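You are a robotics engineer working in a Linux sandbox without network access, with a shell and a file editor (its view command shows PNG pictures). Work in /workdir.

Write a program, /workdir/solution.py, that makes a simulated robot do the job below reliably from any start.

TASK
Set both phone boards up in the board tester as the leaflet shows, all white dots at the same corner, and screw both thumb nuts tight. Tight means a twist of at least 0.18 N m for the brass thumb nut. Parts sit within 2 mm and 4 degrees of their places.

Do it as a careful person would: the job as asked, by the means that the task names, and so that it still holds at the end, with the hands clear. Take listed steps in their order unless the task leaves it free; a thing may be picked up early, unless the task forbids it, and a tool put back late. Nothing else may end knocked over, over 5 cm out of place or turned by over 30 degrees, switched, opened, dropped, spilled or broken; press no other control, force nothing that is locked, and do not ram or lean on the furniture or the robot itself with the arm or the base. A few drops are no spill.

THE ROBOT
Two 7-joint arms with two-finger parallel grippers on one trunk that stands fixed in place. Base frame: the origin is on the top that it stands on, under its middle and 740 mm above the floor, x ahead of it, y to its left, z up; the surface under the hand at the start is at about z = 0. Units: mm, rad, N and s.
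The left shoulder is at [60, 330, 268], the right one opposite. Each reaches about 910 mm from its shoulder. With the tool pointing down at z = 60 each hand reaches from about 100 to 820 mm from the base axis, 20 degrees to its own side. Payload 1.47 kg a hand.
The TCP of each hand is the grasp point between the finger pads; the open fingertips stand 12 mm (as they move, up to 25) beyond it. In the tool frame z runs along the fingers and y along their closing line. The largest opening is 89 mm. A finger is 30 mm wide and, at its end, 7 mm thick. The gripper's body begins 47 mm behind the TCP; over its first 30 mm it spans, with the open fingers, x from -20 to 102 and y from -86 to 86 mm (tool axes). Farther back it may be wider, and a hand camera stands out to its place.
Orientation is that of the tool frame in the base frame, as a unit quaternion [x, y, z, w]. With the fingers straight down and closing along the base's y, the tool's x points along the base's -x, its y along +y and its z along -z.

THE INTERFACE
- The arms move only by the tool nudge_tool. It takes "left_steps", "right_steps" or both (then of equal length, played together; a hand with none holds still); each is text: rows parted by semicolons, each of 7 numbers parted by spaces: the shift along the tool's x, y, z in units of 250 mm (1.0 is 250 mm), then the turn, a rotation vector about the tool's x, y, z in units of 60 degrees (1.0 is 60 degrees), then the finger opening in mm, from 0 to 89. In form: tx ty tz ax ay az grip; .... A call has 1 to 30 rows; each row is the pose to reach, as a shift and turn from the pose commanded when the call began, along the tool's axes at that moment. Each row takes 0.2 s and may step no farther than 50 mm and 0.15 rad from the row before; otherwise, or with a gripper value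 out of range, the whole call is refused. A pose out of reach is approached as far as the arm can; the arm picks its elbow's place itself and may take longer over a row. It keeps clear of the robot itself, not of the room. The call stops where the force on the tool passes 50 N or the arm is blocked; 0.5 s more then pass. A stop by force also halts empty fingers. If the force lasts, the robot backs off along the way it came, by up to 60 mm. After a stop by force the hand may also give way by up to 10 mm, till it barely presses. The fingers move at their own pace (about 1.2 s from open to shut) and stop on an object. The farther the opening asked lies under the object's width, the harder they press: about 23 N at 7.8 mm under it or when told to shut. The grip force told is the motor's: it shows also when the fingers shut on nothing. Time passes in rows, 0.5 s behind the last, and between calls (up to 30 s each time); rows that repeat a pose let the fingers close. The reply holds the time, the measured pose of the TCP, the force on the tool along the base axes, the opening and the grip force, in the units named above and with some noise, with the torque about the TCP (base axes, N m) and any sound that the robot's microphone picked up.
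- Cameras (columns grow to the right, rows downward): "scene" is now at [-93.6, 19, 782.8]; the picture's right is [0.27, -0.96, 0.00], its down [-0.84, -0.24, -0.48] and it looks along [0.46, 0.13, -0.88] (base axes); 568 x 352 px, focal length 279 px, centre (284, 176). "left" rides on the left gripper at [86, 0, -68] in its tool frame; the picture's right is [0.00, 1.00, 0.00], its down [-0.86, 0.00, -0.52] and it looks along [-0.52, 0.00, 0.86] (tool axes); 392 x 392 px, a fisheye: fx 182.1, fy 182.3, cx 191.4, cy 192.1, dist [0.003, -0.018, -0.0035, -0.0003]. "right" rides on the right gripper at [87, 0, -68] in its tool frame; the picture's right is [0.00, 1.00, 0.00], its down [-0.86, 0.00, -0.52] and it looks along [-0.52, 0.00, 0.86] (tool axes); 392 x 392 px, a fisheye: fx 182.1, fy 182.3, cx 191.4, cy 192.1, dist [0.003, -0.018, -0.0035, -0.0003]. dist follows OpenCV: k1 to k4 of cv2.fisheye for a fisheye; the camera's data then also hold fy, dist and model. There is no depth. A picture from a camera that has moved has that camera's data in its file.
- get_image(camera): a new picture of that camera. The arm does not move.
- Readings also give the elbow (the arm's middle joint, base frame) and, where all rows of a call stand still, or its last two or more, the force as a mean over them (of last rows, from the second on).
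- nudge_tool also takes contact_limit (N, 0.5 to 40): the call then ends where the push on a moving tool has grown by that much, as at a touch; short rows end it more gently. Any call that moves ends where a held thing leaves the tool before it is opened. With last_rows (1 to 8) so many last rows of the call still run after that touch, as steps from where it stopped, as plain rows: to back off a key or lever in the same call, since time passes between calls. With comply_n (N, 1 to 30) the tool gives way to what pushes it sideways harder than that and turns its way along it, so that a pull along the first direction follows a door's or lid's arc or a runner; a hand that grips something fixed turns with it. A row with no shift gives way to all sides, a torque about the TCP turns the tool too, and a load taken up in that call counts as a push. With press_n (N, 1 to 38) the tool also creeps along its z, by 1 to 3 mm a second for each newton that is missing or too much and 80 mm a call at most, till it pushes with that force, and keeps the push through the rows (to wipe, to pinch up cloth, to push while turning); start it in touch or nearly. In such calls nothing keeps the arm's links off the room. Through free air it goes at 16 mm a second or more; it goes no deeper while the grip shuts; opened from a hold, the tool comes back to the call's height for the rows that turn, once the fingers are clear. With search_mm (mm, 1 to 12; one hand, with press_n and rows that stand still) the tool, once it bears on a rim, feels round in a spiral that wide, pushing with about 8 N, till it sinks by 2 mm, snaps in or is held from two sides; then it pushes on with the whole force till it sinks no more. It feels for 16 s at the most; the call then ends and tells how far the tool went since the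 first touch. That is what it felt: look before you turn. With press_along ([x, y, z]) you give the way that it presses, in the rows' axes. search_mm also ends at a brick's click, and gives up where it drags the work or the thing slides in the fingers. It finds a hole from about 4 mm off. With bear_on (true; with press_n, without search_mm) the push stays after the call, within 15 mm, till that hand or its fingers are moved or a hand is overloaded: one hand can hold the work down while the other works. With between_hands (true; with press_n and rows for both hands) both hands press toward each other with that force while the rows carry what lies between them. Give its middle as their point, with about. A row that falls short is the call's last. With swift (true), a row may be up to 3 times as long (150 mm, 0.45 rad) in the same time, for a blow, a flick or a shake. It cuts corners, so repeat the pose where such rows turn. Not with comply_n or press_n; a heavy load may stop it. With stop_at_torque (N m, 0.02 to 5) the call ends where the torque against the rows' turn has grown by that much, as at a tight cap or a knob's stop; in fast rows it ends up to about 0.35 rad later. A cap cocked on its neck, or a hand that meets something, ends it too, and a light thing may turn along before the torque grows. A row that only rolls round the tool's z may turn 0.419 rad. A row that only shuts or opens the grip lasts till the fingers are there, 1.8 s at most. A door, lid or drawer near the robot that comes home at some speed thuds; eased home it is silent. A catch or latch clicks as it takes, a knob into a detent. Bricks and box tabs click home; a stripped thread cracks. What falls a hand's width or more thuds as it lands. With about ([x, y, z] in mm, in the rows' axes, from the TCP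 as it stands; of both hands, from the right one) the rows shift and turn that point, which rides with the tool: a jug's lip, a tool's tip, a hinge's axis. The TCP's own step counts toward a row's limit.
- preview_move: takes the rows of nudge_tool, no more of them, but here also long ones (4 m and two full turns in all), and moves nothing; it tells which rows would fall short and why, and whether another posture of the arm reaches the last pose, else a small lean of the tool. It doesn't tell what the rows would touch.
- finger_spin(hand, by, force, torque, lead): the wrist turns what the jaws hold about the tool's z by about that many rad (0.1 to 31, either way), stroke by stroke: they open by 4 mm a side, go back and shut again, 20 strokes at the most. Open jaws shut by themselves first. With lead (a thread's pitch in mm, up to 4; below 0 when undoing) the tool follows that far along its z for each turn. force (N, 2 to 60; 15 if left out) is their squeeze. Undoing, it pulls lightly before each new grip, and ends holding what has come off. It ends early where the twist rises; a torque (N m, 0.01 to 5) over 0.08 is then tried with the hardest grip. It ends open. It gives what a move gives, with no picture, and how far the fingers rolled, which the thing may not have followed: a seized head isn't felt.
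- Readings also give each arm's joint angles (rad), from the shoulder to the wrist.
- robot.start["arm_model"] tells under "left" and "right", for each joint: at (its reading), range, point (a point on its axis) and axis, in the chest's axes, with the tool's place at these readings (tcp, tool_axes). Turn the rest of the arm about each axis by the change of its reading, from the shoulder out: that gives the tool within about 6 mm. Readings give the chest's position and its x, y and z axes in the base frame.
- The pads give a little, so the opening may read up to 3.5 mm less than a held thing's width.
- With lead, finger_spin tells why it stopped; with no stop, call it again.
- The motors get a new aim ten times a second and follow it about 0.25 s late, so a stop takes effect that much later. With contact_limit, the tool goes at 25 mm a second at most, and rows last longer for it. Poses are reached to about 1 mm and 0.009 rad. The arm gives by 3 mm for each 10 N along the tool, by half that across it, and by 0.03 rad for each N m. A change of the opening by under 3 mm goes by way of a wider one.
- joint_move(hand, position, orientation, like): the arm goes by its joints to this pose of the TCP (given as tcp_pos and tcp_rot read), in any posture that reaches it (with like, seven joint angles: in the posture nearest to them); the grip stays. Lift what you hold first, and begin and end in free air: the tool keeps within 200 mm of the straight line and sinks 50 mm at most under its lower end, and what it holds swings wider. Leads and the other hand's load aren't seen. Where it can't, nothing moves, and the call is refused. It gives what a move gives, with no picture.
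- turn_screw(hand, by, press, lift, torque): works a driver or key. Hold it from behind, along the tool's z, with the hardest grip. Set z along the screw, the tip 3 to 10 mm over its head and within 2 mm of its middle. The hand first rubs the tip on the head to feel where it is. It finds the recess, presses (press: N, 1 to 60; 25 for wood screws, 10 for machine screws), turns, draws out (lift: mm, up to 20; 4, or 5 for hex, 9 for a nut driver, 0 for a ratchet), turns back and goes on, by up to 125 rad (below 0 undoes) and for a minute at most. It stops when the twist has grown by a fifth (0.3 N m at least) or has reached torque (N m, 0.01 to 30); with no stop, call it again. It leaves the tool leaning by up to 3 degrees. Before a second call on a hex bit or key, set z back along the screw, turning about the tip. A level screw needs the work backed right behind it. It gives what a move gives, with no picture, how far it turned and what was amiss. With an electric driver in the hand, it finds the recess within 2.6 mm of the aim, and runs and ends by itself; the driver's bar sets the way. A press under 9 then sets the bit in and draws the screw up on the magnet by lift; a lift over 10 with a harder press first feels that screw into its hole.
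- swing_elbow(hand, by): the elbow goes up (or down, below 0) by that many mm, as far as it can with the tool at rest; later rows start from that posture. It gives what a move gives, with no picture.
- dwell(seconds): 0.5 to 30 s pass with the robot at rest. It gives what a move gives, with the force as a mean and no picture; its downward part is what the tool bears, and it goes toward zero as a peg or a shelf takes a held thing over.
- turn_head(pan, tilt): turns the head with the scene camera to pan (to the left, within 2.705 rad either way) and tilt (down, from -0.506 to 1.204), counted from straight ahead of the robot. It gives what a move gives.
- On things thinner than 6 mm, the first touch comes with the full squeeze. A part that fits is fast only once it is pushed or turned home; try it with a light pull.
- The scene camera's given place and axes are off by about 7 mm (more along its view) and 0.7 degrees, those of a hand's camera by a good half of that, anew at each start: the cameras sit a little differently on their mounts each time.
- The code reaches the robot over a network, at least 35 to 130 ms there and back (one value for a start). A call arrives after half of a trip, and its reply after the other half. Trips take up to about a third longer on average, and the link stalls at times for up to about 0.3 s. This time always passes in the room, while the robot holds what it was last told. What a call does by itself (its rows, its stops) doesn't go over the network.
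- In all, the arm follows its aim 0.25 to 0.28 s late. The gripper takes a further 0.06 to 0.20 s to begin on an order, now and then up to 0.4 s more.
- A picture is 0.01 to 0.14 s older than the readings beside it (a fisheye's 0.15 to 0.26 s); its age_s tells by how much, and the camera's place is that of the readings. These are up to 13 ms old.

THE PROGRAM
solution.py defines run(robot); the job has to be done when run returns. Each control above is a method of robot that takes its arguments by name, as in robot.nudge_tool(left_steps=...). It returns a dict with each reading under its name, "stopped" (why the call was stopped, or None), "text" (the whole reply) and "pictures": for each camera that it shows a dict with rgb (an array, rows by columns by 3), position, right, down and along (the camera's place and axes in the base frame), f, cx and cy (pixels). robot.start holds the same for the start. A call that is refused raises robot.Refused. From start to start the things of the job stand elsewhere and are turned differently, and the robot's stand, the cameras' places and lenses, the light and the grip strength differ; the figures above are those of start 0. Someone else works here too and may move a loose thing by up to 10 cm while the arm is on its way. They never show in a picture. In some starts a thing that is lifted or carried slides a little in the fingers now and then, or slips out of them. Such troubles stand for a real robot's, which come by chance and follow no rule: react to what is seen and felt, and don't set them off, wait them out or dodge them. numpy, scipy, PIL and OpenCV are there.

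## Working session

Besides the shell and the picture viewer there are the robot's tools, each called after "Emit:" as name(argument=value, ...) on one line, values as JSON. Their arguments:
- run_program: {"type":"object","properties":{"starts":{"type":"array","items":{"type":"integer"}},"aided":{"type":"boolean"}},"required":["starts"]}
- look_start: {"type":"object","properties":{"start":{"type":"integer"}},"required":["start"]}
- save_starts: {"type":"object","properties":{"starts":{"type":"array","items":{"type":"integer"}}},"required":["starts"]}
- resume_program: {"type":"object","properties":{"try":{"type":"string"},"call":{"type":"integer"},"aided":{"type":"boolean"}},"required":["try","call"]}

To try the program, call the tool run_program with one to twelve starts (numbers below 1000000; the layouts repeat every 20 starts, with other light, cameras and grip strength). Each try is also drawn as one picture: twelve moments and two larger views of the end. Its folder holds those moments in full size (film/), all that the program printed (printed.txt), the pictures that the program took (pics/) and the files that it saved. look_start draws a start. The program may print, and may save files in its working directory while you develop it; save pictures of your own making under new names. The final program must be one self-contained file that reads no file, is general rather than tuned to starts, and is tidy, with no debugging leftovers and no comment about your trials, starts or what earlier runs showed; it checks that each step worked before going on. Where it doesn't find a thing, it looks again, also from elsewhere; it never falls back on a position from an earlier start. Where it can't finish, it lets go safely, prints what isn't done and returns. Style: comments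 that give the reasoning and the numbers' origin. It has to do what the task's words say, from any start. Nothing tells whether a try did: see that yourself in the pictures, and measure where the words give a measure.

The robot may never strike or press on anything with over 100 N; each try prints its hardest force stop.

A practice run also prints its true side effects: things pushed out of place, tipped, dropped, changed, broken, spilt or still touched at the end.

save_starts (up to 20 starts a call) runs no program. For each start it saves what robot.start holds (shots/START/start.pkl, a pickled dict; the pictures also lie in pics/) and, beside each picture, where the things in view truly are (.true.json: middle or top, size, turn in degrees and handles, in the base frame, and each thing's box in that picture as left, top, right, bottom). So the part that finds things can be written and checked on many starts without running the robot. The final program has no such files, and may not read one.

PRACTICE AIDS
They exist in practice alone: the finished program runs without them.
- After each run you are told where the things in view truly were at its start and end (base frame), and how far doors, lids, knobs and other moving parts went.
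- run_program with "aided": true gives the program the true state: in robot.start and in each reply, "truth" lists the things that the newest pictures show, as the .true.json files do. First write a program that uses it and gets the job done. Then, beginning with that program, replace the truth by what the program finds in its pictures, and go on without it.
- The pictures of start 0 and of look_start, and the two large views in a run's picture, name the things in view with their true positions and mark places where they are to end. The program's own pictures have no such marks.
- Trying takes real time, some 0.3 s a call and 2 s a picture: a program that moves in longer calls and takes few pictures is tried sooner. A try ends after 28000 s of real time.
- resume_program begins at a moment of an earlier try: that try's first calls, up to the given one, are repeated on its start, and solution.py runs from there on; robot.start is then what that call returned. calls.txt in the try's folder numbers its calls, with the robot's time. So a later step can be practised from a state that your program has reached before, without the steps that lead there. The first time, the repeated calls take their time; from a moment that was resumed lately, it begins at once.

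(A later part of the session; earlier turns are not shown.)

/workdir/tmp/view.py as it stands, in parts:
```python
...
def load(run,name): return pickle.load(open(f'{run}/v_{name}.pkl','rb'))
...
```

Emit:
run_program(starts=[0], aided=true)

```text
start 0: the program ran to its end; ended at 146 s after 122 calls; force stops 0; side effects: none; picture: runs/003_start0/film.png
truly, at the start (base frame, mm): tester base middle [256.0, 22.0, 29.0], turned 85.0 degrees; locating plate middle [370.0, 289.0, 22.0], turned -103.0 degrees; signal board middle [489.0, -83.0, 19.0], turned -101.0 degrees; pin plate middle [453.0, 270.0, 22.0], turned -103.0 degrees; logic board middle [418.0, -69.0, 19.0], turned -101.0 degrees; pressure plate middle [287.0, 308.0, 21.0], turned -103.0 degrees; brass thumb nut middle [241.0, -213.0, 8.0], turned -54.0 degrees; brass thumb nut middle [493.0, -173.0, 17.0], turned -91.0 degrees; board rest middle [448.0, -103.0, 9.0], turned -101.0 degrees; plate rest middle [370.0, 289.0, 9.0], turned -103.0 degrees; board tester leaflet middle [659.0, 14.0, 133.0], turned -88.0 degrees
truly, at the end (base frame, mm): tester base middle [256.0, 22.0, 29.0], turned 85.0 degrees; locating plate middle [396.0, 287.0, 20.0], turned -77.0 degrees; signal board middle [489.0, -83.0, 19.0], turned -101.0 degrees; pin plate middle [454.0, 271.0, 22.0], turned -103.0 degrees; logic board middle [418.0, -69.0, 19.0], turned -101.0 degrees; pressure plate middle [288.0, 308.0, 21.0], turned -103.0 degrees; brass thumb nut middle [241.0, -213.0, 8.0], turned -54.0 degrees; brass thumb nut middle [493.0, -173.0, 17.0], turned -91.0 degrees; board rest middle [448.0, -103.0, 9.0], turned -101.0 degrees; board tester leaflet middle [659.0,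 14.0, 133.0], turned -88.0 degrees; plate rest middle [371.0, 289.0, 9.0], turned -103.0 degrees; insulating tape middle [660.0, -450.0, 10.0], turned -90.0 degrees
 0.1], 88.5, None) [1.721, 0.272, -1.051, 2.609, -0.583, 0.812, 2.485]
pin_0 [448. 247.  73.] ([447.4, 247.6, 73.1], [0.779, 0.619, 0.076, -0.06], [-0.4, 0.0, -0.1], 88.5, None) [1.965, -0.6, -1.646, 2.421, -1.011, 0.998, 2.374]
pin_1 [471. 241.  54.] ([470.7, 241.0, 54.2], [0.476, 0.86, 0.088, -0.161], [0.8, 0.2, 0.0], 88.5, None) [2.468, -0.639, -2.051, 2.1, -0.813, 1.241, 3.03]
pin_2 [458. 293.  73.] ([457.9, 292.1, 72.5], [-0.621, 0.778, -0.056, -0.078], [-0.1, 0.1, -0.6], 88.5, None) [1.686, -1.419, -1.508, 2.34, -1.257, 1.403, -0.929]
pin_3 [475. 234.  40.] ([476.2, 234.3, 41.4], [0.457, 0.818, 0.17, -0.305], [-0.7, -0.3, 0.8], 88.5, None) [2.604, -1.408, -1.679, 1.716, -1.312, 2.149, -2.974]
pin_4 [444. 229.  40.] ([464.2, 232.5, 40.7], [0.541, 0.764, 0.205, -0.285], [0.2, 0.8, -0.3], 88.5, None) [2.576, -1.621, -1.517, 1.859, -1.553, 2.353, -3.06]
logic_0 [414. -92.  68.] ([449.4, 162.9, 53.9], [0.598, 0.75, 0.165, -0.229], [0.0, 0.1, 0.0], 88.5, None) [2.66, -1.628, -1.447, 1.887, -1.517, 2.274, -3.058]
logic_1 [384. -62.  49.] ([449.2, 162.0, 54.1], [0.601, 0.748, 0.164, -0.227], [0.9, 0.1, 0.1], 88.5, None) [2.672, -1.714, -1.389, 1.89, -1.581, 2.351, -3.061]
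logic_2 [422. -46.  68.] ([421.7, -45.4, 67.9], [-0.633, 0.768, -0.063, -0.073], [0.4, 0.7, -0.1], 88.5, None) [2.676, -1.628, -1.468, 2.023, -1.543, 1.497, -0.208]
logic_3 [377. -61.  35.] ([376.2, -60.7, 35.6], [0.932, -0.089, 0.348, 0.036], [0.0, 0.5, -0.2], 88.5, None) [2.808, -1.684, -1.648, 2.431, -2.396, 1.813, 1.808]
logic_4 [ 410. -110.   35.] ([384.4, -71.8, 35.5], [0.933, 0.085, 0.348, -0.032], [-0.5, 0.0, -1.1], 88.5, None) [3.061, -1.765, -1.55, 2.204, -2.332, 2.129, 2.077]
sig_0 [ 485. -106.   68.] ([488.1, -88.7, 105.6], [0.769, 0.639, 0.021, -0.017], [-0.1, 1.0, 0.2], 88.5, None) [3.061, -1.34, -1.578, 1.503, -1.358, 1.63, 2.808]
sig_1 [ 508. -111.   49.] ([487.9, -89.0, 105.6], [0.769, 0.639, 0.021, -0.017], [-0.2, -0.1, -0.1], 88.5, None) [3.061, -1.34, -1.576, 1.503, -1.358, 1.63, 2.808]
sig_2 [493. -60.  68.] ([493.5, -59.2, 67.9], [-0.633, 0.767, -0.063, -0.077], [0.4, 0.2, -0.2], 88.5, None) [2.782, -1.597, -1.482, 1.756, -1.51, 1.478, -0.367]
sig_3 [ 512. -118.   35.] ([499.4, -76.6, 57.5], [-0.321, 0.929, 0.018, -0.184], [-0.9, -1.1, -1.1], 88.5, None) [3.061, -1.529, -1.56, 1.253, -1.166, 1.651, -1.283]
sig_4 [ 481. -124.   35.] ([500.4, -76.3, 57.7], [-0.322, 0.929, 0.017, -0.184], [0.0, -0.1, -0.1], 88.5, None) [3.061, -1.529, -1.56, 1.251, -1.166, 1.651, -1.285]
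```

```bash
cd /workdir; cut -c1-1200 runs/003_start0/printed.txt | head -85
```

```text
{'stopped': None, 'text': "left hand would fall short: row 2, 3, 4 (row 2: the arm would meet the robot's body; short by 69.0 mm and 1.065 rad; no clear posture reaches the last pose from here)", 'left hand would fall short': "row 2, 3, 4 (row 2: the arm would meet the robot's body; short by 69.0 mm and 1.065 rad; no clear posture reaches the last pose from here)", 'truth': [{'name': 'tester base', 'centre': [256.0, 22.0, 29.0], 'size': [150.0, 90.0, 58.0], 'yaw': 85.0, 'tilt': 0, 'foot_top_z': [0.0, 58.0]}, {'name': 'locating plate', 'centre': [370.0, 289.0, 22.0], 'size': [120.0, 52.0, 9.0], 'yaw': -103.0, 'tilt': 0, 'foot_top_z': [17.0, 26.0]}, {'name': 'signal board', 'centre': [489.0, -83.0, 19.0], 'size': [62.0, 26.0, 3.0], 'yaw': -101.0, 'tilt': 0, 'foot_top_z': [17.0, 20.0]}, {'name': 'pin plate', 'centre': [453.0, 270.0, 22.0], 'size': [120.0, 44.0, 9.0], 'yaw': -103.0, 'tilt': 0, 'foot_top_z': [17.0, 26.0]}, {'name': 'logic board', 'centre': [418.0, -69.0, 19.0], 'size': [62.0, 26.0, 3.0], 'yaw': -101.0, 'tilt': 0, 'foot_top_z': [17.0, 20.0]}, {'name': 'pressure plate', 'centre': [287.0, 308.0, 21.0], 'size': [120.0, 40.0, 8.0], 'yaw': -103.0, 'tilt': 0, 'foot_top_z': [17
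{'stopped': None, 't': 3.0, 'left_tcp_pos': [249.4, 149.7, 121.3], 'left_tcp_rot': [0.0, 1.0, 0.0, 0.001], 'left_wrist_force': [-0.7, 0.6, 1.0], 'left_wrist_torque': [0.0, 0.01, -0.02], 'left_finger_gap': 88.9, 'left_finger_force': 0.0, 'left_joint angles': [1.009, -0.614, -0.276, 2.897, -0.213, 0.85, -2.218], 'left_elbow': [6.3, 446.3, 534.2], 'right_tcp_pos': [380.6, -349.1, 300.7], 'right_tcp_rot': [0.001, 1.0, 0.0, 0.0], 'right_wrist_force': [0.4, -1.1, 0.7], 'right_wrist_torque': [0.01, 0.01, 0.0], 'right_finger_gap': 88.3, 'right_finger_force': 0.1, 'right_joint angles': [1.133, -0.915, -0.791, 2.285, -0.599, 1.592, -2.576], 'right_elbow': [3.6, -536.8, 475.6], "left joints allow a turn about the tool's z of": [1.571, -6.283], 'chest position': [0.1, 0.1, 267.9], 'chest axes': [[1.0, 0.0, 0.0], [0.0, 1.0, 0.0], [0.0, 0.0, 1.0]], 'head pan, tilt': [0.279, 1.07], 'truth': [{'name': 'tester base', 'centre': [256.0, 22.0, 29.0], 'size': [150.0, 90.0, 58.0], 'yaw': 85.0, 'tilt': 0, 'foot_top_z': [0.0, 58.0]}, {'name': 'locating plate', 'centre': [370.0, 289.0, 22.0], 'size': [120.0, 52.0, 9.0], 'yaw': -103.0, 'tilt': 0, 'foot_top_z': [17.0, 26.0]}, {'name': 'signal board', 'centre
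([400.4, 99.6, 57.1], [0.0, 1.0, 0.001, -0.002], [-0.1, -0.8, -1.1], 88.9, None)
dwell ([400.1, 100.0, 57.0], [0.0, 1.0, 0.0, 0.0], [0.4, 0.9, -0.2], 88.9, None)
dwell ([400.2, 100.0, 57.0], [0.0, 1.0, 0.0, 0.0], [-0.5, 0.5, 0.0], 88.9, None)
dwell ([400.2, 100.0, 57.0], [0.0, 1.0, 0.0, 0.0], [-0.7, 0.3, 0.2], 88.9, None)
0.2 ([400.2, 100.0, 57.0], [0.0, 1.0, 0.0, 0.0], [-0.7, 0.9, -0.4], 88.9, None)
0.2 ([400.3, 100.1, 58.1], [0.0, 1.0, 0.0, 0.0], [0.7, 0.3, -0.5], 88.9, None)
0.2 ([400.3, 100.1, 58.0], [0.0, 1.0, 0.0, 0.0], [0.0, 0.7, 0.7], 88.9, None)
0.2 ([399.2, 99.7, 57.8], [0.0, 1.0, 0.0, 0.0], [-0.6, 0.1, 0.0], 88.9, None)
0.2 ([399.3, 99.7, 57.8], [0.0, 1.0, 0.0, 0.0], [0.2, -0.2, 0.3], 88.9, None)
0.2 ([399.3, 99.7, 57.8], [0.0, 1.0, 0.0, 0.0], [-0.4, 0.1, 0.3], 88.9, None)
-0.2 ([399.0, 100.8, 57.7], [0.0, 1.0, 0.0, 0.0], [-0.8, 0.8, 0.0], 88.9, None)
-0.2 ([399.0, 100.7, 57.8], [0.0, 1.0, 0.0, 0.0], [0.2, 0.0, -0.8], 88.9, None)
-0.2 ([399.0, 100.7, 57.8], [0.0, 1.0, 0.0, 0.0], [0.4, -0.4, -0.4], 88.9, None)
-0.2 ([400.1, 100.2, 57.8], [0.0, 1.0, 0.0, 0.0], [0.2, 0.1, -1.2], 88.9, None)
-0.2 ([399.7, 100.3, 57.8], [0.0, 1.0, 0.0, 0.0], [-0.3, 0.1, -0.4], 88.9, None)
-0.2 ([400.8, 100.8, 58.8], [0.0, 1.0, 0.0, 0.0], [0.6, 0.1, -0.4], 88.9, None)
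loop ([409.6, 110.2, 49.4], [0.001, 1.0, 0.0, -0.001], [0.3, -1.1, -1.1], 88.9, None)
loop ([409.6, 110.3, 49.6], [0.0, 1.0, 0.0, 0.0], [0.4, 0.5, 0.5], 88.9, None)
loop ([410.6, 109.6, 50.5], [0.0, 1.0, 0.0, 0.0], [-0.4, -0.8, 0.9], 88.9, None)
loop ([409.7, 109.2, 49.3], [0.0, 1.0, 0.0, 0.0], [0.0, 0.2, -0.5], 88.9, None)
touch 89 ([400.5, 100.5, 12.3], [0.0, 1.0, 0.0, 0.0], [0.0, 0.1, 0.0], 88.9, "stopped in row 18 (left hand): the force on the tool changed by as much as was asked; the commanded pose now lies on the row's line, as far along as the tool got")
    ([399.6, 100.0, 12.2], [0.0, 1.0, 0.0, 0.0], [0.0, 0.2, 0.6], 88.9, None)
touch 70 ([399.9, 100.4, 18.6], [0.0, 1.0, 0.0, 0.0], [-0.7, 0.4, 0.6], 70.1, "stopped in row 13 (left hand): the force on the tool changed by as much as was asked; the commanded pose now lies on the row's line, as far along as the tool got")
    ([399.9, 100.3, 18.6], [0.0, 1.0, 0.0, 0.0], [-0.9, 0.3, 1.3], 70.1, None)
touch 60 ([400.0, 99.3, 20.8], [0.0, 1.0, 0.0, 0.0], [1.7, 0.2, 0.4], 60.2, "stopped in row 12 (left hand): the force on the tool changed by as much as was asked; the commanded pose now lies on the row's line, as far along as the tool got")
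    ([400.0, 99.2, 20.8], [0.0, 1.0, 0.0, 0.0], [1.0, -0.2, 0.2], 60.2, None)
touch 50 ([401.1, 100.4, 23.0], [0.0, 1.0, 0.0, 0.0], [-0.6, -0.8, 1.0], 49.9, "stopped in row 10 (left hand): the force on the tool changed by as much as was asked; the commanded pose now lies on the row's line, as far along as the tool got")
    ([401.1, 100.4, 23.0], [0.0, 1.0, 0.0, 0.0], [0.2, -0.4, 0.9], 49.9, None)
touch 40 ([399.5, 99.5, 24.1], [0.0, 1.0, 0.0, 0.0], [0.8, 0.5, 1.0], 40.0, "stopped in row 10 (left hand): the force on the tool changed by as much as was asked; the commanded pose now lies on the row's line, as far along as the tool got")
    ([399.5, 99.5, 24.1], [0.0, 1.0, 0.0, 0.0], [0.1, -0.4, 0.4], 40.0, None)
touch 26 ([399.8, 100.5, 25.3], [0.0, 1.0, 0.0, 0.0], [0.1, 0.2, 0.8], 25.7, "stopped in row 8 (left hand): the force on the tool changed by as much as was asked; the commanded pose now lies on the row's line, as far along as the tool got")
    ([399.7, 100.6, 25.2], [0.0, 1.0, 0.0, 0.0], [0.0, 0.3, -0.6], 25.7, None)
touch 15 ([400.6, 99.5, 25.5], [0.0, 1.0, 0.0, 0.0], [-0.6, -0.3, 0.4], 14.4, "stopped in row 9 (left hand): the force on the tool changed by as much as was asked; the commanded pose now lies on the row's line, as far along as the tool got")
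    ([400.5, 99.6, 25.5], [0.0, 1.0, 0.0, 0.0], [0.5, 0.6, -0.4], 14.4, None)
touch 0 ([399.8, 99.8, 24.2], [0.0, 1.0, 0.0, 0.0], [-0.3, 0.1, -0.2], 0.0, "stopped in row 9 (left hand): the force on the tool changed by as much as was asked; the commanded pose now lies on the row's line, as far along as the tool got")
    ([399.7, 99.9, 24.2], [0.0, 1.0, 0.0, 0.0], [0.8, 0.5, 0.1], 0.0, None)
t: 63.2
left_tcp_pos: [399.7, 99.9, 24.2]
left_tcp_rot: [0.0, 1.0, 0.0, 0.0]
left_wrist_force: [0.8, 0.5, 0.1]
left_mean force: [0.09, -0.06, 0.06]
left_wrist_torque: [0.01, -0.02, 0.03]
left_finger_gap: 0.0
left_finger_force: 19.0
left_joint angles: [0.953, 0.225, -0.339, 2.468, 0.164, 0.468, -2.667]
left_elbow: [141.6, 248.0, 544.5]
right_tcp_pos: [380.6, -349.2, 300.7]
right_tcp_rot: [0.001, 1.0, 0.0, 0.0]
right_wrist_force: [-0.5, -0.6, 0.1]
right_mean force: [-0.01, -0.18, 0.13]
right_wrist_torque: [0.01, 0.01, 0.0]
right_finger_gap: 88.3
right_finger_force: 0.1
right_joint angles: [1.133, -0.915, -0.791, 2.285, -0.599, 1.592, -2.576]
right_elbow: [3.6, -536.8, 475.6]
chest position: [0.1, 0.1, 267.9]
chest axes: [[1.0, 0.0, 0.0], [0.0, 1.0, 0.0], [0.0, 0.0, 1.0]]
head pan, tilt: [0.279, 1.07]
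base_0 [254.   4. 102.] ([254.2, 2.9, 102.6], [0.734, 0.672, 0.073, -0.068], [-0.7, -0.5, -0.9], 88.5, None) [2.758, -0.798, -1.539, 2.311, -0.904, 1.297, -3.03]
base_1 [225.  25.  84.] ([245.8, 9.1, 96.9], [0.848, 0.517, 0.109, -0.05], [-0.4, -0.1, 0.2], 88.5, None) [3.007, -1.895, -1.196, 2.328, -1.573, 2.302, -3.06]
base_2 [258.  40. 102.] ([245.8, 9.1, 96.9], [0.848, 0.517, 0.109, -0.05], [0.8, 0.3, 0.2], 88.5, None) [3.007, -1.895, -1.197, 2.328, -1.573, 2.3, -3.06]
base_3 [212.  26.  70.] ([245.8, 9.1, 96.9], [0.848, 0.517, 0.109, -0.05], [-0.2, 0.3, 0.5], 88.5, None) [3.007, -1.894, -1.197, 2.328, -1.573, 2.3, -3.06]
base_4 [252. -22.  70.] ([248.9, -4.1, 86.3], [0.794, 0.57, 0.171, -0.125], [0.1, 1.3, 0.4], 88.5, None) [3.061, -1.075, -1.593, 2.143, -1.108, 1.717, -3.044]
press_0 [282. 285.  73.] ([256.8, 170.5, 130.8], [0.759, 0.652, 0.002, -0.005], [0.7, 0.0, 0.5], 88.5, None) [2.225, -2.016, -1.059, 2.742, -1.271, 2.183, -3.061]
press_1 [254. 316.  54.] ([255.9, 170.1, 130.4], [0.762, 0.648, 0.007, -0.003], [0.1, -0.1, -0.3], 88.5, None) [2.229, -2.012, -1.059, 2.749, -1.272, 2.183, -3.063]
press_2 [292. 331.  73.] ([291.1, 331.1, 73.8], [-0.621, 0.778, -0.057, -0.077], [0.0, -0.2, -0.5], 88.5, None) [1.018, -1.634, -1.386, 2.88, -1.239, 1.587, -1.026]
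press_3 [246. 317.  40.] ([274.3, 325.7, 60.3], [0.802, -0.563, 0.187, 0.07], [-0.7, -0.2, -0.1], 88.5, None) [0.353, -1.712, -1.67, 3.157, -1.44, 1.382, -0.86]
press_4 [278. 267.  40.] ([274.2, 325.9, 60.2], [0.802, -0.563, 0.187, 0.07], [0.9, -0.2, -0.2], 88.5, None) [0.353, -1.712, -1.669, 3.157, -1.44, 1.382, -0.862]
loc_0 [365. 266.  73.] ([274.2, 325.9, 60.2], [0.802, -0.563, 0.187, 0.07], [-0.9, 0.3, -0.5], 88.5, None) [0.353, -1.712, -1.669, 3.157, -1.44, 1.382, -0.862]
loc_1 [337. 297.  54.] ([274.2, 325.9, 60.2], [0.802, -0.563, 0.187, 0.07], [0.1, -0.3, -1.0], 88.5, None) [0.353, -1.712, -1.669, 3.157, -1.44, 1.382, -0.862]
loc_2 [375. 312.  73.] ([375.1, 312.1, 73.5], [-0.621, 0.778, -0.057, -0.075], [-0.9, 1.1, 0.0], 88.5, None) [1.388, -1.529, -1.438, 2.621, -1.283, 1.489, -0.925]
loc_3 [329. 298.  40.] ([331.1, 299.0, 42.0], [0.929, -0.134, 0.343, 0.044], [0.8, -0.6, -0.4], 88.5, None) [0.71, -1.147, -2.018, 3.136, -2.562, 0.553, 0.801]
loc_4 [361. 248.  40.] ([360.4, 247.7, 39.6], [0.733, 0.581, 0.276, -0.221], [-0.4, -0.5, 0.1], 88.5, None) [1.721, 0.272, -1.051, 2.609, -0.583, 0.812, 2.485]
pin_0 [448. 247.  73.] ([447.4, 247.6, 73.1], [0.779, 0.619, 0.076, -0.06], [-0.4, 0.0, -0.1], 88.5, None) [1.965, -0.6, -1.646, 2.421, -1.011, 0.998, 2.374]
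pin_1 [471. 241.  54.] ([470.7, 241.0, 54.2], [0.476, 0.86, 0.088, -0.161], [0.8, 0.2, 0.0], 88.5, None) [2.468, -0.639, -2.051, 2.1, -0.813, 1.241, 3.03]
pin_2 [458. 293.  73.] ([457.9, 292.1, 72.5], [-0.621, 0.778, -0.056, -0.078], [-0.1, 0.1, -0.6], 88.5, None) [1.686, -1.419, -1.508, 2.34, -1.257, 1.403, -0.929]
pin_3 [475. 234.  40.] ([476.2, 234.3, 41.4], [0.457, 0.818, 0.17, -0.305], [-0.7, -0.3, 0.8], 88.5, None) [2.604, -1.408, -1.679, 1.716, -1.312, 2.149, -2.974]
pin_4 [444. 229.  40.] ([464.2, 232.5, 40.7], [0.541, 0.764, 0.205, -0.285], [0.2, 0.8, -0.3], 88.5, None) [2.576, -1.621, -1.517, 1.859, -1.553, 2.353, -3.06]
logic_0 [414. -92.  68.] ([449.4, 162.9, 53.9], [0.598, 0.75, 0.165, -0.229], [0.0, 0.1, 0.0], 88.5, None) [2.66, -1.628, -1.447, 1.887, -1.517, 2.274, -3.058]
logic_1 [384. -62.  49.] ([449.2, 162.0, 54.1], [0.601, 0.748, 0.164, -0.227], [0.9, 0.1, 0.1], 88.5, None) [2.672, -1.714, -1.389, 1.89, -1.581, 2.351, -3.061]
logic_2 [422. -46.  68.] ([421.7, -45.4, 67.9], [-0.633, 0.768, -0.063, -0.073], [0.4, 0.7, -0.1], 88.5, None) [2.676, -1.628, -1.468, 2.023, -1.543, 1.497, -0.208]
logic_3 [377. -61.  35.] ([376.2, -60.7, 35.6], [0.932, -0.089, 0.348, 0.036], [0.0, 0.5, -0.2], 88.5, None) [2.808, -1.684, -1.648, 2.431, -2.396, 1.813, 1.808]
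logic_4 [ 410. -110.   35.] ([384.4, -71.8, 35.5], [0.933, 0.085, 0.348, -0.032], [-0.5, 0.0, -1.1], 88.5, None) [3.061, -1.765, -1.55, 2.204, -2.332, 2.129, 2.077]
```

```bash
cd /workdir; cat > lib0.py <<'E'
import numpy as np, cv2, pickle
from scipy.spatial.transform import Rotation as Rot
SH={'left':np.array([60,330.]),'right':np.array([60,-330.])}
def wrap(a): return (a+np.pi)%(2*np.pi)-np.pi
def down(yaw):
    c,s=np.cos(yaw),np.sin(yaw)
    return np.array([[c,s,0],[s,-c,0],[0,0,-1.]]).T
def split(R):
    """yaw and lean"""
    z=R[:,2]; ax=np.cross([0,0,-1.],z); n=np.linalg.norm(ax)
    w=ax/n*np.arctan2(n,-z[2]) if n>1e-9 else np.zeros(3)
    R0=Rot.from_rotvec(-w).as_matrix()@R
    yaw=np.arctan2(R0[1,0],R0[0,0])
    return yaw, down(yaw).T@w
def join(yaw,lean): return down(yaw)@Rot.from_rotvec(lean).as_matrix()
class Bot:
    def __init__(s,robot):
        s.r=robot; s.last=robot.start; s.grip={'left':89,'right':89}
        s.cmd={h:s.pose(h) for h in SH}
    def pose(s,h):
        return np.array(s.last[h+'_tcp_pos'],float), Rot.from_quat(s.last[h+'_tcp_rot']).as_matrix()
    def rows(s,h,poses,**kw):
        p0,R0=s.cmd[h]
        txt=[' '.join('%.6f'%v for v in list(R0.T@(p-p0)/250)+list(Rot.from_matrix(R0.T@R).as_rotvec()/np.radians(60)))+' %.1f'%s.grip[h] for p,R in poses]
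        s.last=s.r.nudge_tool(**{h+'_steps':';'.join(txt)},**kw)
        s.cmd[h]=poses[-1]
        p,R=s.pose(h)
        if s.last['stopped'] or np.linalg.norm(p-poses[-1][0])>4 or 'press_n' in kw: s.cmd[h]=(p,R)
        return s.last
    def move(s,h,p,R=None,grip=None,step=45,astep=0.14,hold=0,**kw):
        if grip is not None: s.grip[h]=grip
        p=np.array(p,float); p0,R0=s.cmd[h]
        if R is None: R=R0
        y0,l0=split(R0); y1,l1=split(R)
        az=lambda q: np.arctan2(*(q[:2]-SH[h])[::-1])
        j7=s.last[h+'_joint angles'][6]*(1 if h=='left' else -1)
        y0=az(p0)+j7+wrap(y0-az(p0)-j7)
        y1=y0+wrap(y1-y0) if abs(wrap(y1-y0))<0.1 and np.linalg.norm(p[:2]-p0[:2])<30 else az(p)+wrap(y1-az(p))
        n=int(max(1,np.ceil(np.linalg.norm(p-p0)/step),np.ceil(np.hypot(y1-y0,np.linalg.norm(l1-l0))/astep)))
        poses=[(p0+(p-p0)*i/n,join(y0+(y1-y0)*i/n,l0+(l1-l0)*i/n)) for i in range(1,n+1)]
        poses+=[poses[-1]]*hold
        k=20 if abs(y1-y0)>2.8 else 30
        for i in range(0,len(poses),k):
            if s.rows(h,poses[i:i+k],**kw)['stopped']: break
        return s.last
    def snap(s,h,name):
        r=s.r.get_image(camera=h)
        p=r['pictures'][h]
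        pickle.dump(dict(pic=p,reply={k:v for k,v in r.items() if k!='pictures'},last={k:v for k,v in s.last.items() if k!='pictures'}),open('v_%s.pkl'%name,'wb'))
        return p
def show(r,h):
    return r[h+'_tcp_pos'], r[h+'_tcp_rot'], r[h+'_wrist_force'], r[h+'_finger_gap'], r['stopped'], r[h+'_joint angles']
E
cat > body.py <<'E'
def run(robot):
    b=Bot(robot)
    b.move('right',[380,-350,300])
    h='left'
    r=b.move(h,[400,100,60],down(0.));
    for i in range(25):
        r=b.move(h,[400+0.25*i,100,60]); print(np.round(np.array(r['left_tcp_pos'])-b.cmd[h][0],1),r['left_joint angles'])
    for i in range(25):
        r=b.move(h,[406,100,60-1.0*i]); print(np.round(np.array(r['left_tcp_pos'])-b.cmd[h][0],1),r['left_joint angles'])
    for i in range(6):
        r=b.move(h,[406,100,60-20*(i%2)]); print(np.round(np.array(r['left_tcp_pos'])-b.cmd[h][0],1),r['left_joint angles'])
    b.move(h,[400,100,120])
    def view(name,c,yaw,pitch,dist):
        R=down(yaw)@Rot.from_euler('y',31.1-pitch,degrees=True).as_matrix()
        look=R@np.array([-0.516,0,0.857])
        p=np.array(c)-look*dist-R@np.array([86,0,-68.])
        b.move(h,b.cmd[h][0]*[1,1,0]+[0,0,110])
        b.move(h,p*[1,1,0]+[0,0,110],R)
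        r=b.move(h,p,R,hold=1); print(name,np.round(np.array(r['left_tcp_pos'])-p,1),r['stopped'],r['left_joint angles'],r['left_elbow'])
        b.snap(h,name)
    for name,c,y0,dist in [('base',[256,22,40],85,140),('press',[287,308,25],77,130),('loc',[370,289,25],77,130),('pin',[453,270,25],77,130),('logic',[418,-69,20],79,125),('sig',[489,-83,20],79,125)]:
        for k,(dy,pitch) in enumerate([(-20,20),(-90,15),(-180,20),(-90,35),(-180,0)]):
            if name=='base' and k==0: dy=-45
            if name=='sig' and dy==-90: dy=-130
            view('%s_%d'%(name,k),c,np.radians(y0+dy),pitch,dist+(15 if pitch>15 else 0))
    print({k:v for k,v in robot.get_image(camera='left').items() if k not in('pictures','truth')})
E
cat lib0.py body.py > solution.py
```

```text
(no output)
```

Emit:
run_program(starts=[0])

```text
start 0: the program ran to its end; ended at 212 s after 184 calls; force stops 0; side effects: none; picture: runs/004_start0/film.png
truly, at the start (base frame, mm): tester base middle [256.0, 22.0, 29.0], turned 85.0 degrees; locating plate middle [370.0, 289.0, 22.0], turned -103.0 degrees; signal board middle [489.0, -83.0, 19.0], turned -101.0 degrees; pin plate middle [453.0, 270.0, 22.0], turned -103.0 degrees; logic board middle [418.0, -69.0, 19.0], turned -101.0 degrees; pressure plate middle [287.0, 308.0, 21.0], turned -103.0 degrees; brass thumb nut middle [241.0, -213.0, 8.0], turned -54.0 degrees; brass thumb nut middle [493.0, -173.0, 17.0], turned -91.0 degrees; board rest middle [448.0, -103.0, 9.0], turned -101.0 degrees; plate rest middle [370.0, 289.0, 9.0], turned -103.0 degrees; board tester leaflet middle [659.0, 14.0, 133.0], turned -88.0 degrees
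truly, at the end (base frame, mm): tester base middle [256.0, 22.0, 29.0], turned 85.0 degrees; locating plate middle [370.0, 289.0, 22.0], turned -103.0 degrees; signal board middle [489.0, -83.0, 19.0], turned -101.0 degrees; pin plate middle [453.0, 270.0, 22.0], turned -103.0 degrees; logic board middle [418.0, -69.0, 19.0], turned -101.0 degrees; pressure plate middle [287.0, 308.0, 21.0], turned -103.0 degrees; brass thumb nut middle [241.0, -213.0, 8.0], turned -54.0 degrees; brass thumb nut middle [493.0, -173.0, 17.0], turned -91.0 degrees; board rest middle [448.0, -103.0, 9.0], turned -101.0 degrees; board tester leaflet middle [659.0, 14.0, 133.0], turned -88.0 degrees; plate rest middle [370.0, 289.0, 9.0], turned -103.0 degrees; insulating tape middle [660.0, -450.0, 10.0], turned -90.0 degrees
3] None [1.105, -2.019, -1.079, 3.163, -1.325, 1.934, 1.187] [-22.1, 596.4, 164.1]
press_2 [ 0.1 -1.2  0.2] None [1.042, -1.7, -1.372, 2.876, -1.248, 1.646, -1.002] [-45.3, 607.5, 241.1]
press_3 [ 0.1 -0.5  0.1] None [1.134, -1.243, -1.185, 2.923, -1.084, 1.382, 0.688] [-12.8, 597.0, 380.9]
press_4 [ 0.2 -1.  -0.4] None [0.888, -1.648, -1.623, 2.73, -1.121, 1.485, -1.33] [-83.4, 588.6, 244.7]
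loc_0 [-0.1  0.2  0. ] None [1.335, -0.607, -1.122, 2.789, -1.023, 0.892, 2.044] [71.9, 489.9, 521.5]
loc_1 [ 0.1 -0.4  0.1] None [1.056, -1.105, -1.377, 2.997, -1.524, 0.922, 0.782] [-24.7, 576.5, 409.0]
loc_2 [ 0.2 -0.1 -0.8] None [1.363, -1.353, -1.442, 2.63, -1.189, 1.333, -0.976] [51.8, 619.3, 338.4]
loc_3 [-0.8  0.4 -0.8] None [1.442, -0.911, -1.346, 2.667, -1.007, 1.141, 0.665] [79.3, 562.2, 455.2]
loc_4 [-1.  -0.1 -1.1] None [1.25, -1.576, -1.63, 2.513, -1.107, 1.34, -1.244] [18.0, 625.2, 260.4]
pin_0 [-0.  -0.1  0.4] None [1.84, -0.698, -1.536, 2.485, -1.131, 1.023, 2.093] [163.5, 497.9, 494.0]
pin_1 [ 0.  -0.6  0. ] None [1.489, -1.052, -1.529, 2.704, -1.539, 0.932, 0.901] [90.8, 589.0, 415.7]
pin_2 [-0.5 -0.5 -0.5] None [1.669, -1.326, -1.52, 2.353, -1.197, 1.318, -0.955] [140.7, 608.0, 340.1]
pin_3 [-0.1 -0.5 -0.5] None [1.801, -0.937, -1.559, 2.37, -1.042, 1.192, 0.681] [166.2, 548.7, 442.4]
pin_4 [ 0. -0.  0.] None [1.566, -1.559, -1.627, 2.248, -1.087, 1.3, -1.211] [113.0, 621.7, 267.2]
logic_0 [ 1.9  7.1 36. ] None [3.06, -1.222, -1.607, 1.752, -1.328, 1.646, 2.639] [339.7, 299.3, 366.8]
logic_1 [-1.1 -0.2  0.4] None [2.819, -1.318, -1.621, 2.155, -1.669, 1.412, 1.665] [347.1, 368.3, 339.6]
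logic_2 [-0.3 -0.7 -0.1] None [2.674, -1.517, -1.529, 2.016, -1.461, 1.396, -0.216] [344.2, 415.6, 282.8]
logic_3 [-1.1  0.2  1.1] None [2.897, -1.314, -1.616, 1.836, -1.267, 1.477, 1.37] [346.6, 348.8, 341.9]
logic_4 [-1.3  0.4  0.5] None [2.396, -1.719, -1.642, 2.173, -1.543, 1.084, -0.38] [306.4, 490.8, 223.7]
sig_0 [-11.   14.   41.8] None [3.061, -1.286, -1.578, 1.679, -1.511, 1.663, 2.1] [344.1, 298.3, 352.0]
sig_1 [ 0.8 -0.7 -1.1] None [2.695, -1.485, -1.609, 2.007, -1.696, 1.281, 0.702] [347.9, 408.5, 291.4]
sig_2 [ 0.   0.3 -1.6] None [2.782, -1.534, -1.531, 1.754, -1.457, 1.422, -0.372] [355.2, 382.5, 281.1]
sig_3 [1.5 0.6 0.2] None [3.016, -1.398, -1.597, 1.545, -1.367, 1.607, 0.527] [351.2, 312.7, 319.8]
sig_4 [ 1.8 -0.2 -0.2] None [2.536, -1.721, -1.597, 1.897, -1.457, 1.114, -0.531] [329.3, 451.3, 224.8]
{'stopped': None, 'text': 'taken', 'taken': ''}
```

```bash
cd /workdir; cut -c1-600 runs/004_start0/printed.txt
```

```text
[0.4 0.5 0.2] [0.74, 0.112, -0.145, 2.459, 0.031, 0.574, 0.569]
[0.1 0.5 0.2] [0.74, 0.112, -0.145, 2.459, 0.031, 0.574, 0.569]
[-0.1  0.6  0.2] [0.74, 0.112, -0.145, 2.459, 0.031, 0.574, 0.569]
[-0.4  0.6  0.2] [0.74, 0.112, -0.145, 2.459, 0.031, 0.574, 0.569]
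[-0.6  0.6  0.2] [0.74, 0.112, -0.145, 2.459, 0.031, 0.574, 0.569]
[-0.1  1.   0. ] [0.738, 0.113, -0.145, 2.457, 0.031, 0.574, 0.565]
[-0.4  0.9  0. ] [0.738, 0.113, -0.145, 2.457, 0.031, 0.574, 0.565]
[-0.6  0.9  0. ] [0.738, 0.113, -0.145, 2.457, 0.031, 0.574, 0.565]
[-0.8  0.9  0. ] [0.738, 0.113, -0.145, 2.457, 0.031, 0.574, 0.565]
[-1.1  0.9  0. ] [0.738, 0.113, -0.145, 2.457, 0.031, 0.574, 0.565]
[-1.3  0.9  0. ] [0.738, 0.113, -0.145, 2.457, 0.031, 0.574, 0.565]
[-0.4  0.3 -0.2] [0.738, 0.119, -0.145, 2.452, 0.033, 0.576, 0.565]
[-0.7  0.3 -0.1] [0.738, 0.119, -0.145, 2.452, 0.033, 0.576, 0.565]
[-0.9  0.3 -0.2] [0.738, 0.119, -0.145, 2.452, 0.033, 0.576, 0.565]
[-1.2  0.3 -0.2] [0.738, 0.119, -0.145, 2.452, 0.033, 0.576, 0.565]
[-1.4  0.3 -0.2] [0.738, 0.119, -0.145, 2.452, 0.033, 0.576, 0.565]
[-0.5  0.6 -0.1] [0.737, 0.12, -0.145, 2.449, 0.033, 0.576, 0.562]
[-0.6  0.5 -0.1] [0.737, 0.12, -0.145, 2.449, 0.033, 0.576, 0.564]
[-1.   0.5 -0.1] [0.737, 0.12, -0.145, 2.449, 0.033, 0.576, 0.564]
[-1.1  0.5 -0.1] [0.737, 0.12, -0.145, 2.449, 0.033, 0.576, 0.564]
[-1.5  0.5 -0.1] [0.737, 0.12, -0.145, 2.449, 0.033, 0.576, 0.564]
[-1.6  0.5 -0.1] [0.737, 0.12, -0.145, 2.449, 0.033, 0.576, 0.564]
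[-1.3  0.8  0. ] [0.735, 0.122, -0.147, 2.447, 0.035, 0.576, 0.56]
[-1.6  0.7  0.1] [0.735, 0.122, -0.147, 2.447, 0.035, 0.576, 0.56]
[-1.8  0.7  0.1] [0.735, 0.122, -0.147, 2.447, 0.035, 0.576, 0.56]
[-1.8  0.7  0.1] [0.735, 0.122, -0.147, 2.447, 0.033, 0.576, 0.56]
[-1.6  0.5 -0.3] [0.735, 0.126, -0.145, 2.447, 0.035, 0.572, 0.56]
[-1.4  0.6 -0.5] [0.735, 0.129, -0.145, 2.447, 0.037, 0.569, 0.559]
[-1.2  0.4 -0.6] [0.735, 0.133, -0.145, 2.447, 0.037, 0.565, 0.559]
[-1.3  0.5  0.5] [0.735, 0.133, -0.145, 2.447, 0.037, 0.565, 0.559]
[-1.3  0.6 -0.1] [0.735, 0.136, -0.145, 2.447, 0.038, 0.562, 0.557]
[-1.1  0.4  0.2] [0.733, 0.14, -0.143, 2.447, 0.04, 0.559, 0.557]
[-1.3  0.5 -0.2] [0.733, 0.143, -0.143, 2.447, 0.04, 0.557, 0.557]
[-1.3  0.5 -0.1] [0.733, 0.145, -0.143, 2.449, 0.042, 0.553, 0.555]
[-1.4  0.5 -0.4] [0.733, 0.148, -0.143, 2.449, 0.042, 0.55, 0.555]
[-1.3  0.5 -0.5] [0.733, 0.152, -0.143, 2.449, 0.044, 0.546, 0.555]
[-1.2  0.7 -0.5] [0.733, 0.154, -0.141, 2.45, 0.044, 0.543, 0.553]
[-1.3  0.5 -0.6] [0.733, 0.157, -0.141, 2.45, 0.045, 0.539, 0.553]
[-1.3  0.6 -0.6] [0.731, 0.159, -0.141, 2.45, 0.045, 0.536, 0.553]
[-1.3  0.6  0.5] [0.731, 0.159, -0.141, 2.45, 0.045, 0.536, 0.553]
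[-1.3  0.5 -0.2] [0.731, 0.164, -0.14, 2.45, 0.047, 0.532, 0.552]
[-1.   0.2  0.1] [0.731, 0.168, -0.14, 2.45, 0.047, 0.529, 0.552]
[-1.2  0.4 -0.1] [0.731, 0.169, -0.14, 2.45, 0.049, 0.525, 0.55]
[-1.3  0.5  0.1] [0.731, 0.173, -0.14, 2.45, 0.049, 0.524, 0.55]
[-1.3  0.6  0. ] [0.73, 0.176, -0.138, 2.45, 0.051, 0.52, 0.548]
[-1.3  0.3 -0.2] [0.73, 0.178, -0.138, 2.452, 0.051, 0.517, 0.548]
[-1.3 -0.5 -0.4] [0.731, 0.183, -0.136, 2.449, 0.052, 0.513, 0.55]
[-1.2  0.4 -0.1] [0.73, 0.185, -0.138, 2.452, 0.054, 0.51, 0.546]
[-1.2  0.6 -0.5] [0.73, 0.188, -0.136, 2.452, 0.054, 0.506, 0.546]
[-1.2  0.3 -0.5] [0.73, 0.19, -0.136, 2.452, 0.056, 0.503, 0.546]
[-2.3  0.4  0. ] [0.731, 0.12, -0.141, 2.449, 0.033, 0.576, 0.564]
[-1.7  0.6 -0.1] [0.726, 0.178, -0.133, 2.452, 0.051, 0.517, 0.55]
[-1.5  0.5 -0.3] [0.728, 0.122, -0.138, 2.447, 0.031, 0.574, 0.562]
[-0.4  0.5  0.1] [0.721, 0.178, -0.131, 2.45, 0.049, 0.518, 0.55]
[-1.7  0.6 -0.7] [0.724, 0.124, -0.134, 2.449, 0.031, 0.574, 0.564]
[-1.8  0.4  0.6] [0.719, 0.176, -0.127, 2.452, 0.047, 0.518, 0.553]
base_0 [-1.2 -0.4  0.2] None [0.956, -0.091, 0.185, 2.534, -0.246, 0.768, 2.021] [65.3, 305.5, 564.2]
base_1 [-0.6  0.1  0.3] None [0.97, -0.206, 0.183, 2.763, -0.454, 0.489, 1.461] [49.7, 331.4, 564.8]
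base_2 [-0.8  0.9  0.3] None [1.538, -0.332, -0.668, 2.77, -0.145, 0.503, -0.651] [90.6, 388.5, 558.3]
base_3 [-1.2  0.6 -0.2] None [1.267, -0.126, -0.283, 2.557, 0.026, 0.749, 0.878] [77.9, 322.2, 564.9]
base_4 [-1.2 -0.4  0.4] None [1.805, -0.559, -1.335, 2.99, -0.403, 0.089, -0.806] [140.0, 459.0, 525.3]
press_0 [-0.3  0.1 -0.4] None [1.124, -1.084, -0.984, 3.051, -1.133, 1.229, 2.103] [-5.5, 570.4, 429.8]
press_1 [ 6.3 -8.4 48.3] None [1.105, -2.019, -1.079, 3.163, -1.325, 1.934, 1.187] [-22.1, 596.4, 164.1]
press_2 [ 0.1 -1.2  0.2] None [1.042, -1.7, -1.372, 2.876, -1.248, 1.646, -1.002] [-45.3, 607.5, 241.1]
press_3 [ 0.1 -0.5  0.1] None [1.134, -1.243, -1.185, 2.923, -1.084, 1.382, 0.688] [-12.8, 597.0, 380.9]
press_4 [ 0.2 -1.  -0.4] None [0.888, -1.648, -1.623, 2.73, -1.121, 1.485, -1.33] [-83.4, 588.6, 244.7]
loc_0 [-0.1  0.2  0. ] None [1.335, -0.607, -1.122, 2.789, -1.023, 0.892, 2.044] [71.9, 489.9, 521.5]
loc_1 [ 0.1 -0.4  0.1] None [1.056, -1.105, -1.377, 2.997, -1.524, 0.922, 0.782] [-24.7, 576.5, 409.0]
loc_2 [ 0.2 -0.1 -0.8] None [1.363, -1.353, -1.442, 2.63, -1.189, 1.333, -0.976] [51.8, 619.3, 338.4]
loc_3 [-0.8  0.4 -0.8] None [1.442, -0.911, -1.346, 2.667, -1.007, 1.141, 0.665] [79.3, 562.2, 455.2]
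loc_4 [-1.  -0.1 -1.1] None [1.25, -1.576, -1.63, 2.513, -1.107, 1.34, -1.244] [18.0, 625.2, 260.4]
pin_0 [-0.  -0.1  0.4] None [1.84, -0.698, -1.536, 2.485, -1.131, 1.023, 2.093] [163.5, 497.9, 494.0]
pin_1 [ 0.  -0.6  0. ] None [1.489, -1.052, -1.529, 2.704, -1.539, 0.932, 0.901] [90.8, 589.0, 415.7]
pin_2 [-0.5 -0.5 -0.5] None [1.669, -1.326, -1.52, 2.353, -1.197, 1.318, -0.955] [140.7, 608.0, 340.1]
pin_3 [-0.1 -0.5 -0.5] None [1.801, -0.937, -1.559, 2.37, -1.042, 1.192, 0.681] [166.2, 548.7, 442.4]
pin_4 [ 0. -0.  0.] None [1.566, -1.559, -1.627, 2.248, -1.087, 1.3, -1.211] [113.0, 621.7, 267.2]
logic_0 [ 1.9  7.1 36. ] None [3.06, -1.222, -1.607, 1.752, -1.328, 1.646, 2.639] [339.7, 299.3, 366.8]
logic_1 [-1.1 -0.2  0.4] None [2.819, -1.318, -1.621, 2.155, -1.669, 1.412, 1.665] [347.1, 368.3, 339.6]
logic_2 [-0.3 -0.7 -0.1] None [2.674, -1.517, -1.529, 2.016, -1.461, 1.396, -0.216] [344.2, 415.6, 282.8]
logic_3 [-1.1  0.2  1.1] None [2.897, -1.314, -1.616, 1.836, -1.267, 1.477, 1.37] [346.6, 348.8, 341.9]
logic_4 [-1.3  0.4  0.5] None [2.396, -1.719, -1.642, 2.173, -1.543, 1.084, -0.38] [306.4, 490.8, 223.7]
sig_0 [-11.   14.   41.8] None [3.061, -1.286, -1.578, 1.679, -1.511, 1.663, 2.1] [344.1, 298.3, 352.0]
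sig_1 [ 0.8 -0.7 -1.1] None [2.695, -1.485, -1.609, 2.007, -1.696, 1.281, 0.702] [347.9, 408.5, 291.4]
sig_2 [ 0.   0.3 -1.6] None [2.782, -1.534, -1.531, 1.754, -1.457, 1.422, -0.372] [355.2, 382.5, 281.1]
sig_3 [1.5 0.6 0.2] None [3.016, -1.398, -1.597, 1.545, -1.367, 1.607, 0.527] [351.2, 312.7, 319.8]
sig_4 [ 1.8 -0.2 -0.2] None [2.536, -1.721, -1.597, 1.897, -1.457, 1.114, -0.531] [329.3, 451.3, 224.8]
{'stopped': None, 'text': 'taken', 'taken': ''}
```

```bash
cd /workdir; cat > tmp/kin.py <<'E'
import numpy as np, pickle, json
from scipy.spatial.transform import Rotation as Rot
d=pickle.load(open('shots/0/start.pkl','rb'))
for h in ['left','right']:
    m=d['arm_model'][h]
    def fk(q):
        R=np.eye(3); t=np.zeros(3); pts=[]; ax=[]
        for i in range(7):
            p=np.array(m['point'][i]); a=np.array(m['axis'][i])
            pts.append(R@p+t); ax.append(R@a)
            Ri=Rot.from_rotvec(a/np.linalg.norm(a)*(q[i]-m['at'][i])).as_matrix()
            t=R@(p-Ri@p)+t; R=R@Ri
        return R@np.array(m['tcp'])+t, R@np.array(m['tool_axes']).T, np.array(pts), np.array(ax)
    p,R,pts,ax=fk(np.zeros(7))
    np.set_printoptions(precision=2,suppress=True)
    print(p,R,pts,ax,sep='\n')
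    for q4 in [2.6,2.8,3.0,3.159]:
        print(q4,np.linalg.norm(fk([0,0,0,q4,0,0,0])[2][5]-pts[1]))
E
python3 tmp/kin.py
python3 - <<'E'
import json
L={}
for s in range(20):
    T=json.load(open(f'/workdir/shots/{s}/pics/000_scene.true.json'))['things']
    L[s]={}
    for t in T:
        n=t['name']
        if n=='brass thumb nut': n='nut%d'%('nut0' in L[s])
        L[s][n]=t['centre']+[t['yaw']]
json.dump(L,open('/workdir/tmp/layouts.json','w'))
E
cat > body.py <<E
L=$(cat tmp/layouts.json)
E
cat >> body.py <<'E'
def run(robot):
    b=Bot(robot)
    b.move('right',[300,-400,250],down(0))
    h='left'
    b.move(h,[400,300,120],down(0.))
    def prev(h,p,yaw,g):
        p0,R0=b.cmd[h]; rows=[]
        y0,_=split(R0)
        for pp,yy in [((p0+p+[0,0,80])/2,(y0+yaw)/2),(p+[0,0,80],yaw),(p,yaw)]:
            rows.append(' '.join('%.6f'%v for v in list(R0.T@(pp-p0)/250)+list(Rot.from_matrix(R0.T@down(yy)).as_rotvec()/np.radians(60)))+' %.1f'%g)
        return robot.preview_move(**{h+'_steps':';'.join(rows)})['text']
    for s in ['7','15','17','16','6','2','1','9','12']:
        for n,g in [('pressure plate',52),('locating plate',64)]:
            x,y,z,yaw=L[s][n]
            for dy in (0,180):
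                print(s,n,round(np.hypot(x-60,y-330)),yaw+dy,prev(h,np.array([x,y,38.]),np.radians(yaw+dy),g))
    b.move(h,[300,600,200],down(0.8))
    h='right'
    b.move(h,[350,100,120],down(0.9))
    print(show(b.last,'left'))
    for s in ['7','15','17','2','1']:
        for n,g in [('pressure plate',52)]:
            x,y,z,yaw=L[s][n]
            for dy in (0,180):
                print('R',s,n,round(np.hypot(x-60,y+330)),yaw+dy,prev(h,np.array([x,y,38.]),np.radians(yaw+dy),g))
E
cat lib0.py body.py > solution.py
```

```text
[-40.87 329.96 882.41]
[[-1.  0.  0.]
 [-0. -1. -0.]
 [ 0. -0.  1.]]
[[ 60.   330.     0.  ]
 [ 60.   330.     0.  ]
 [ 60.07 330.01 293.06]
 [112.54 329.97 293.07]
 [ 35.05 329.97 635.61]
 [ 35.05 329.97 635.61]
 [-40.89 329.96 732.61]]
[[ 0.  0. -1.]
 [-0.  1.  0.]
 [-0. -0. -1.]
 [-0.  1. -0.]
 [-0.  0. -1.]
 [-0.  1.  0.]
 [-0.  0. -1.]]
2.6 298.15835764746157
2.8 240.33945125972588
3.0 181.04206948648866
3.159 134.05369143071482
[ -41.03 -330.08  882.19]
[[-1.  0.  0.]
 [-0. -1.  0.]
 [ 0.  0.  1.]]
[[  60.   -330.      0.  ]
 [  60.   -330.      0.  ]
 [  59.99 -330.02  293.04]
 [ 112.48 -330.03  293.  ]
 [  34.96 -330.    635.47]
 [  34.96 -330.    635.47]
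 [ -41.03 -330.01  732.49]]
[[ 0.  0.  1.]
 [ 0.  1.  0.]
 [-0.  0.  1.]
 [-0.  1. -0.]
 [-0.  0.  1.]
 [-0.  1. -0.]
 [ 0.  0.  1.]]
2.6 298.08654268750973
2.8 240.28057386733627
3.0 180.99747508659237
3.159 134.02198547393047
```

Emit:
run_program(starts=[0])

```text
start 0: the program ran to its end; ended at 20 s after 52 calls; force stops 0; side effects: none; picture: runs/005_start0/film.png
truly, at the start (base frame, mm): tester base middle [256.0, 22.0, 29.0], turned 85.0 degrees; locating plate middle [370.0, 289.0, 22.0], turned -103.0 degrees; signal board middle [489.0, -83.0, 19.0], turned -101.0 degrees; pin plate middle [453.0, 270.0, 22.0], turned -103.0 degrees; logic board middle [418.0, -69.0, 19.0], turned -101.0 degrees; pressure plate middle [287.0, 308.0, 21.0], turned -103.0 degrees; brass thumb nut middle [241.0, -213.0, 8.0], turned -54.0 degrees; brass thumb nut middle [493.0, -173.0, 17.0], turned -91.0 degrees; board rest middle [448.0, -103.0, 9.0], turned -101.0 degrees; plate rest middle [370.0, 289.0, 9.0], turned -103.0 degrees; board tester leaflet middle [659.0, 14.0, 133.0], turned -88.0 degrees
truly, at the end (base frame, mm): tester base middle [256.0, 22.0, 29.0], turned 85.0 degrees; locating plate middle [370.0, 289.0, 22.0], turned -103.0 degrees; signal board middle [489.0, -83.0, 19.0], turned -101.0 degrees; pin plate middle [453.0, 270.0, 22.0], turned -103.0 degrees; logic board middle [418.0, -69.0, 19.0], turned -101.0 degrees; pressure plate middle [287.0, 308.0, 21.0], turned -103.0 degrees; brass thumb nut middle [241.0, -213.0, 8.0], turned -54.0 degrees; brass thumb nut middle [493.0, -173.0, 17.0], turned -91.0 degrees; plate rest middle [370.0, 289.0, 9.0], turned -103.0 degrees; board rest middle [448.0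, -103.0, 9.0], turned -101.0 degrees; board tester leaflet middle [659.0, 14.0, 133.0], turned -88.0 degrees; enamel mug middle [650.0, 550.0, 40.0], turned 60.0 degrees
re plate 184 107.0 every row is in reach
2 locating plate 267 -73.0 every row is in reach
2 locating plate 267 107.0 every row is in reach
1 pressure plate 190 -95.0 every row is in reach
1 pressure plate 190 85.0 every row is in reach
1 locating plate 275 -95.0 every row is in reach
1 locating plate 275 85.0 every row is in reach
9 pressure plate 197 -98.0 every row is in reach
9 pressure plate 197 82.0 every row is in reach
9 locating plate 280 -98.0 every row is in reach
9 locating plate 280 82.0 every row is in reach
12 pressure plate 211 -94.0 every row is in reach
12 pressure plate 211 86.0 every row is in reach
12 locating plate 293 -94.0 every row is in reach
12 locating plate 293 86.0 every row is in reach
([300.1, 600.8, 200.6], [0.922, 0.388, 0.002, 0.001], [-0.5, -0.1, -0.2], 88.9, None, [-0.199, -0.408, -0.6, 2.454, -0.258, 1.042, 0.168])
R 7 pressure plate 639 -101.0 right hand would fall short: row 2, 3 (row 2: the arm would meet the robot's body; short by 22.0 mm and 0.209 rad; no clear posture reaches the last pose from here)
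R 7 pressure plate 639 79.0 right hand would fall short: row 2, 3 (row 2: the arm would meet the other arm; short by 37.0 mm and 0.07 rad; no clear posture reaches the last pose from here)
R 15 pressure plate 717 -90.0 right hand would fall short: row 2, 3 (row 2: the arm would meet the other arm; short by 19.0 mm and 0.14 rad; no clear posture reaches the last pose from here; it does with the tool turned by [0.367, 0.367, 0.0] rad about the base axes)
R 15 pressure plate 717 90.0 right hand would fall short: row 2, 3 (row 2: the arm would meet the other arm; short by 13.0 mm and 0.035 rad; no clear posture reaches the last pose from here; it does with the tool turned by [0.367, 0.367, 0.0] rad about the base axes)
R 17 pressure plate 732 -97.0 right hand would fall short: row 2, 3 (row 2: the arm is stretched; short by 14.0 mm and 0.087 rad; no clear posture reaches the last pose from here; it does with the tool turned by [0.419, 0.332, 0.0] rad about the base axes)
R 17 pressure plate 732 83.0 right hand would fall short: row 2, 3 (row 2: the arm is stretched; short by 17.0 mm and 0.035 rad; no clear posture reaches the last pose from here; it does with the tool turned by [0.419, 0.332, 0.0] rad about the base axes)
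R 2 pressure plate 691 -73.0 every row is in reach
R 2 pressure plate 691 107.0 every row is in reach
R 1 pressure plate 669 -95.0 every row is in reach
R 1 pressure plate 669 85.0 every row is in reach
```

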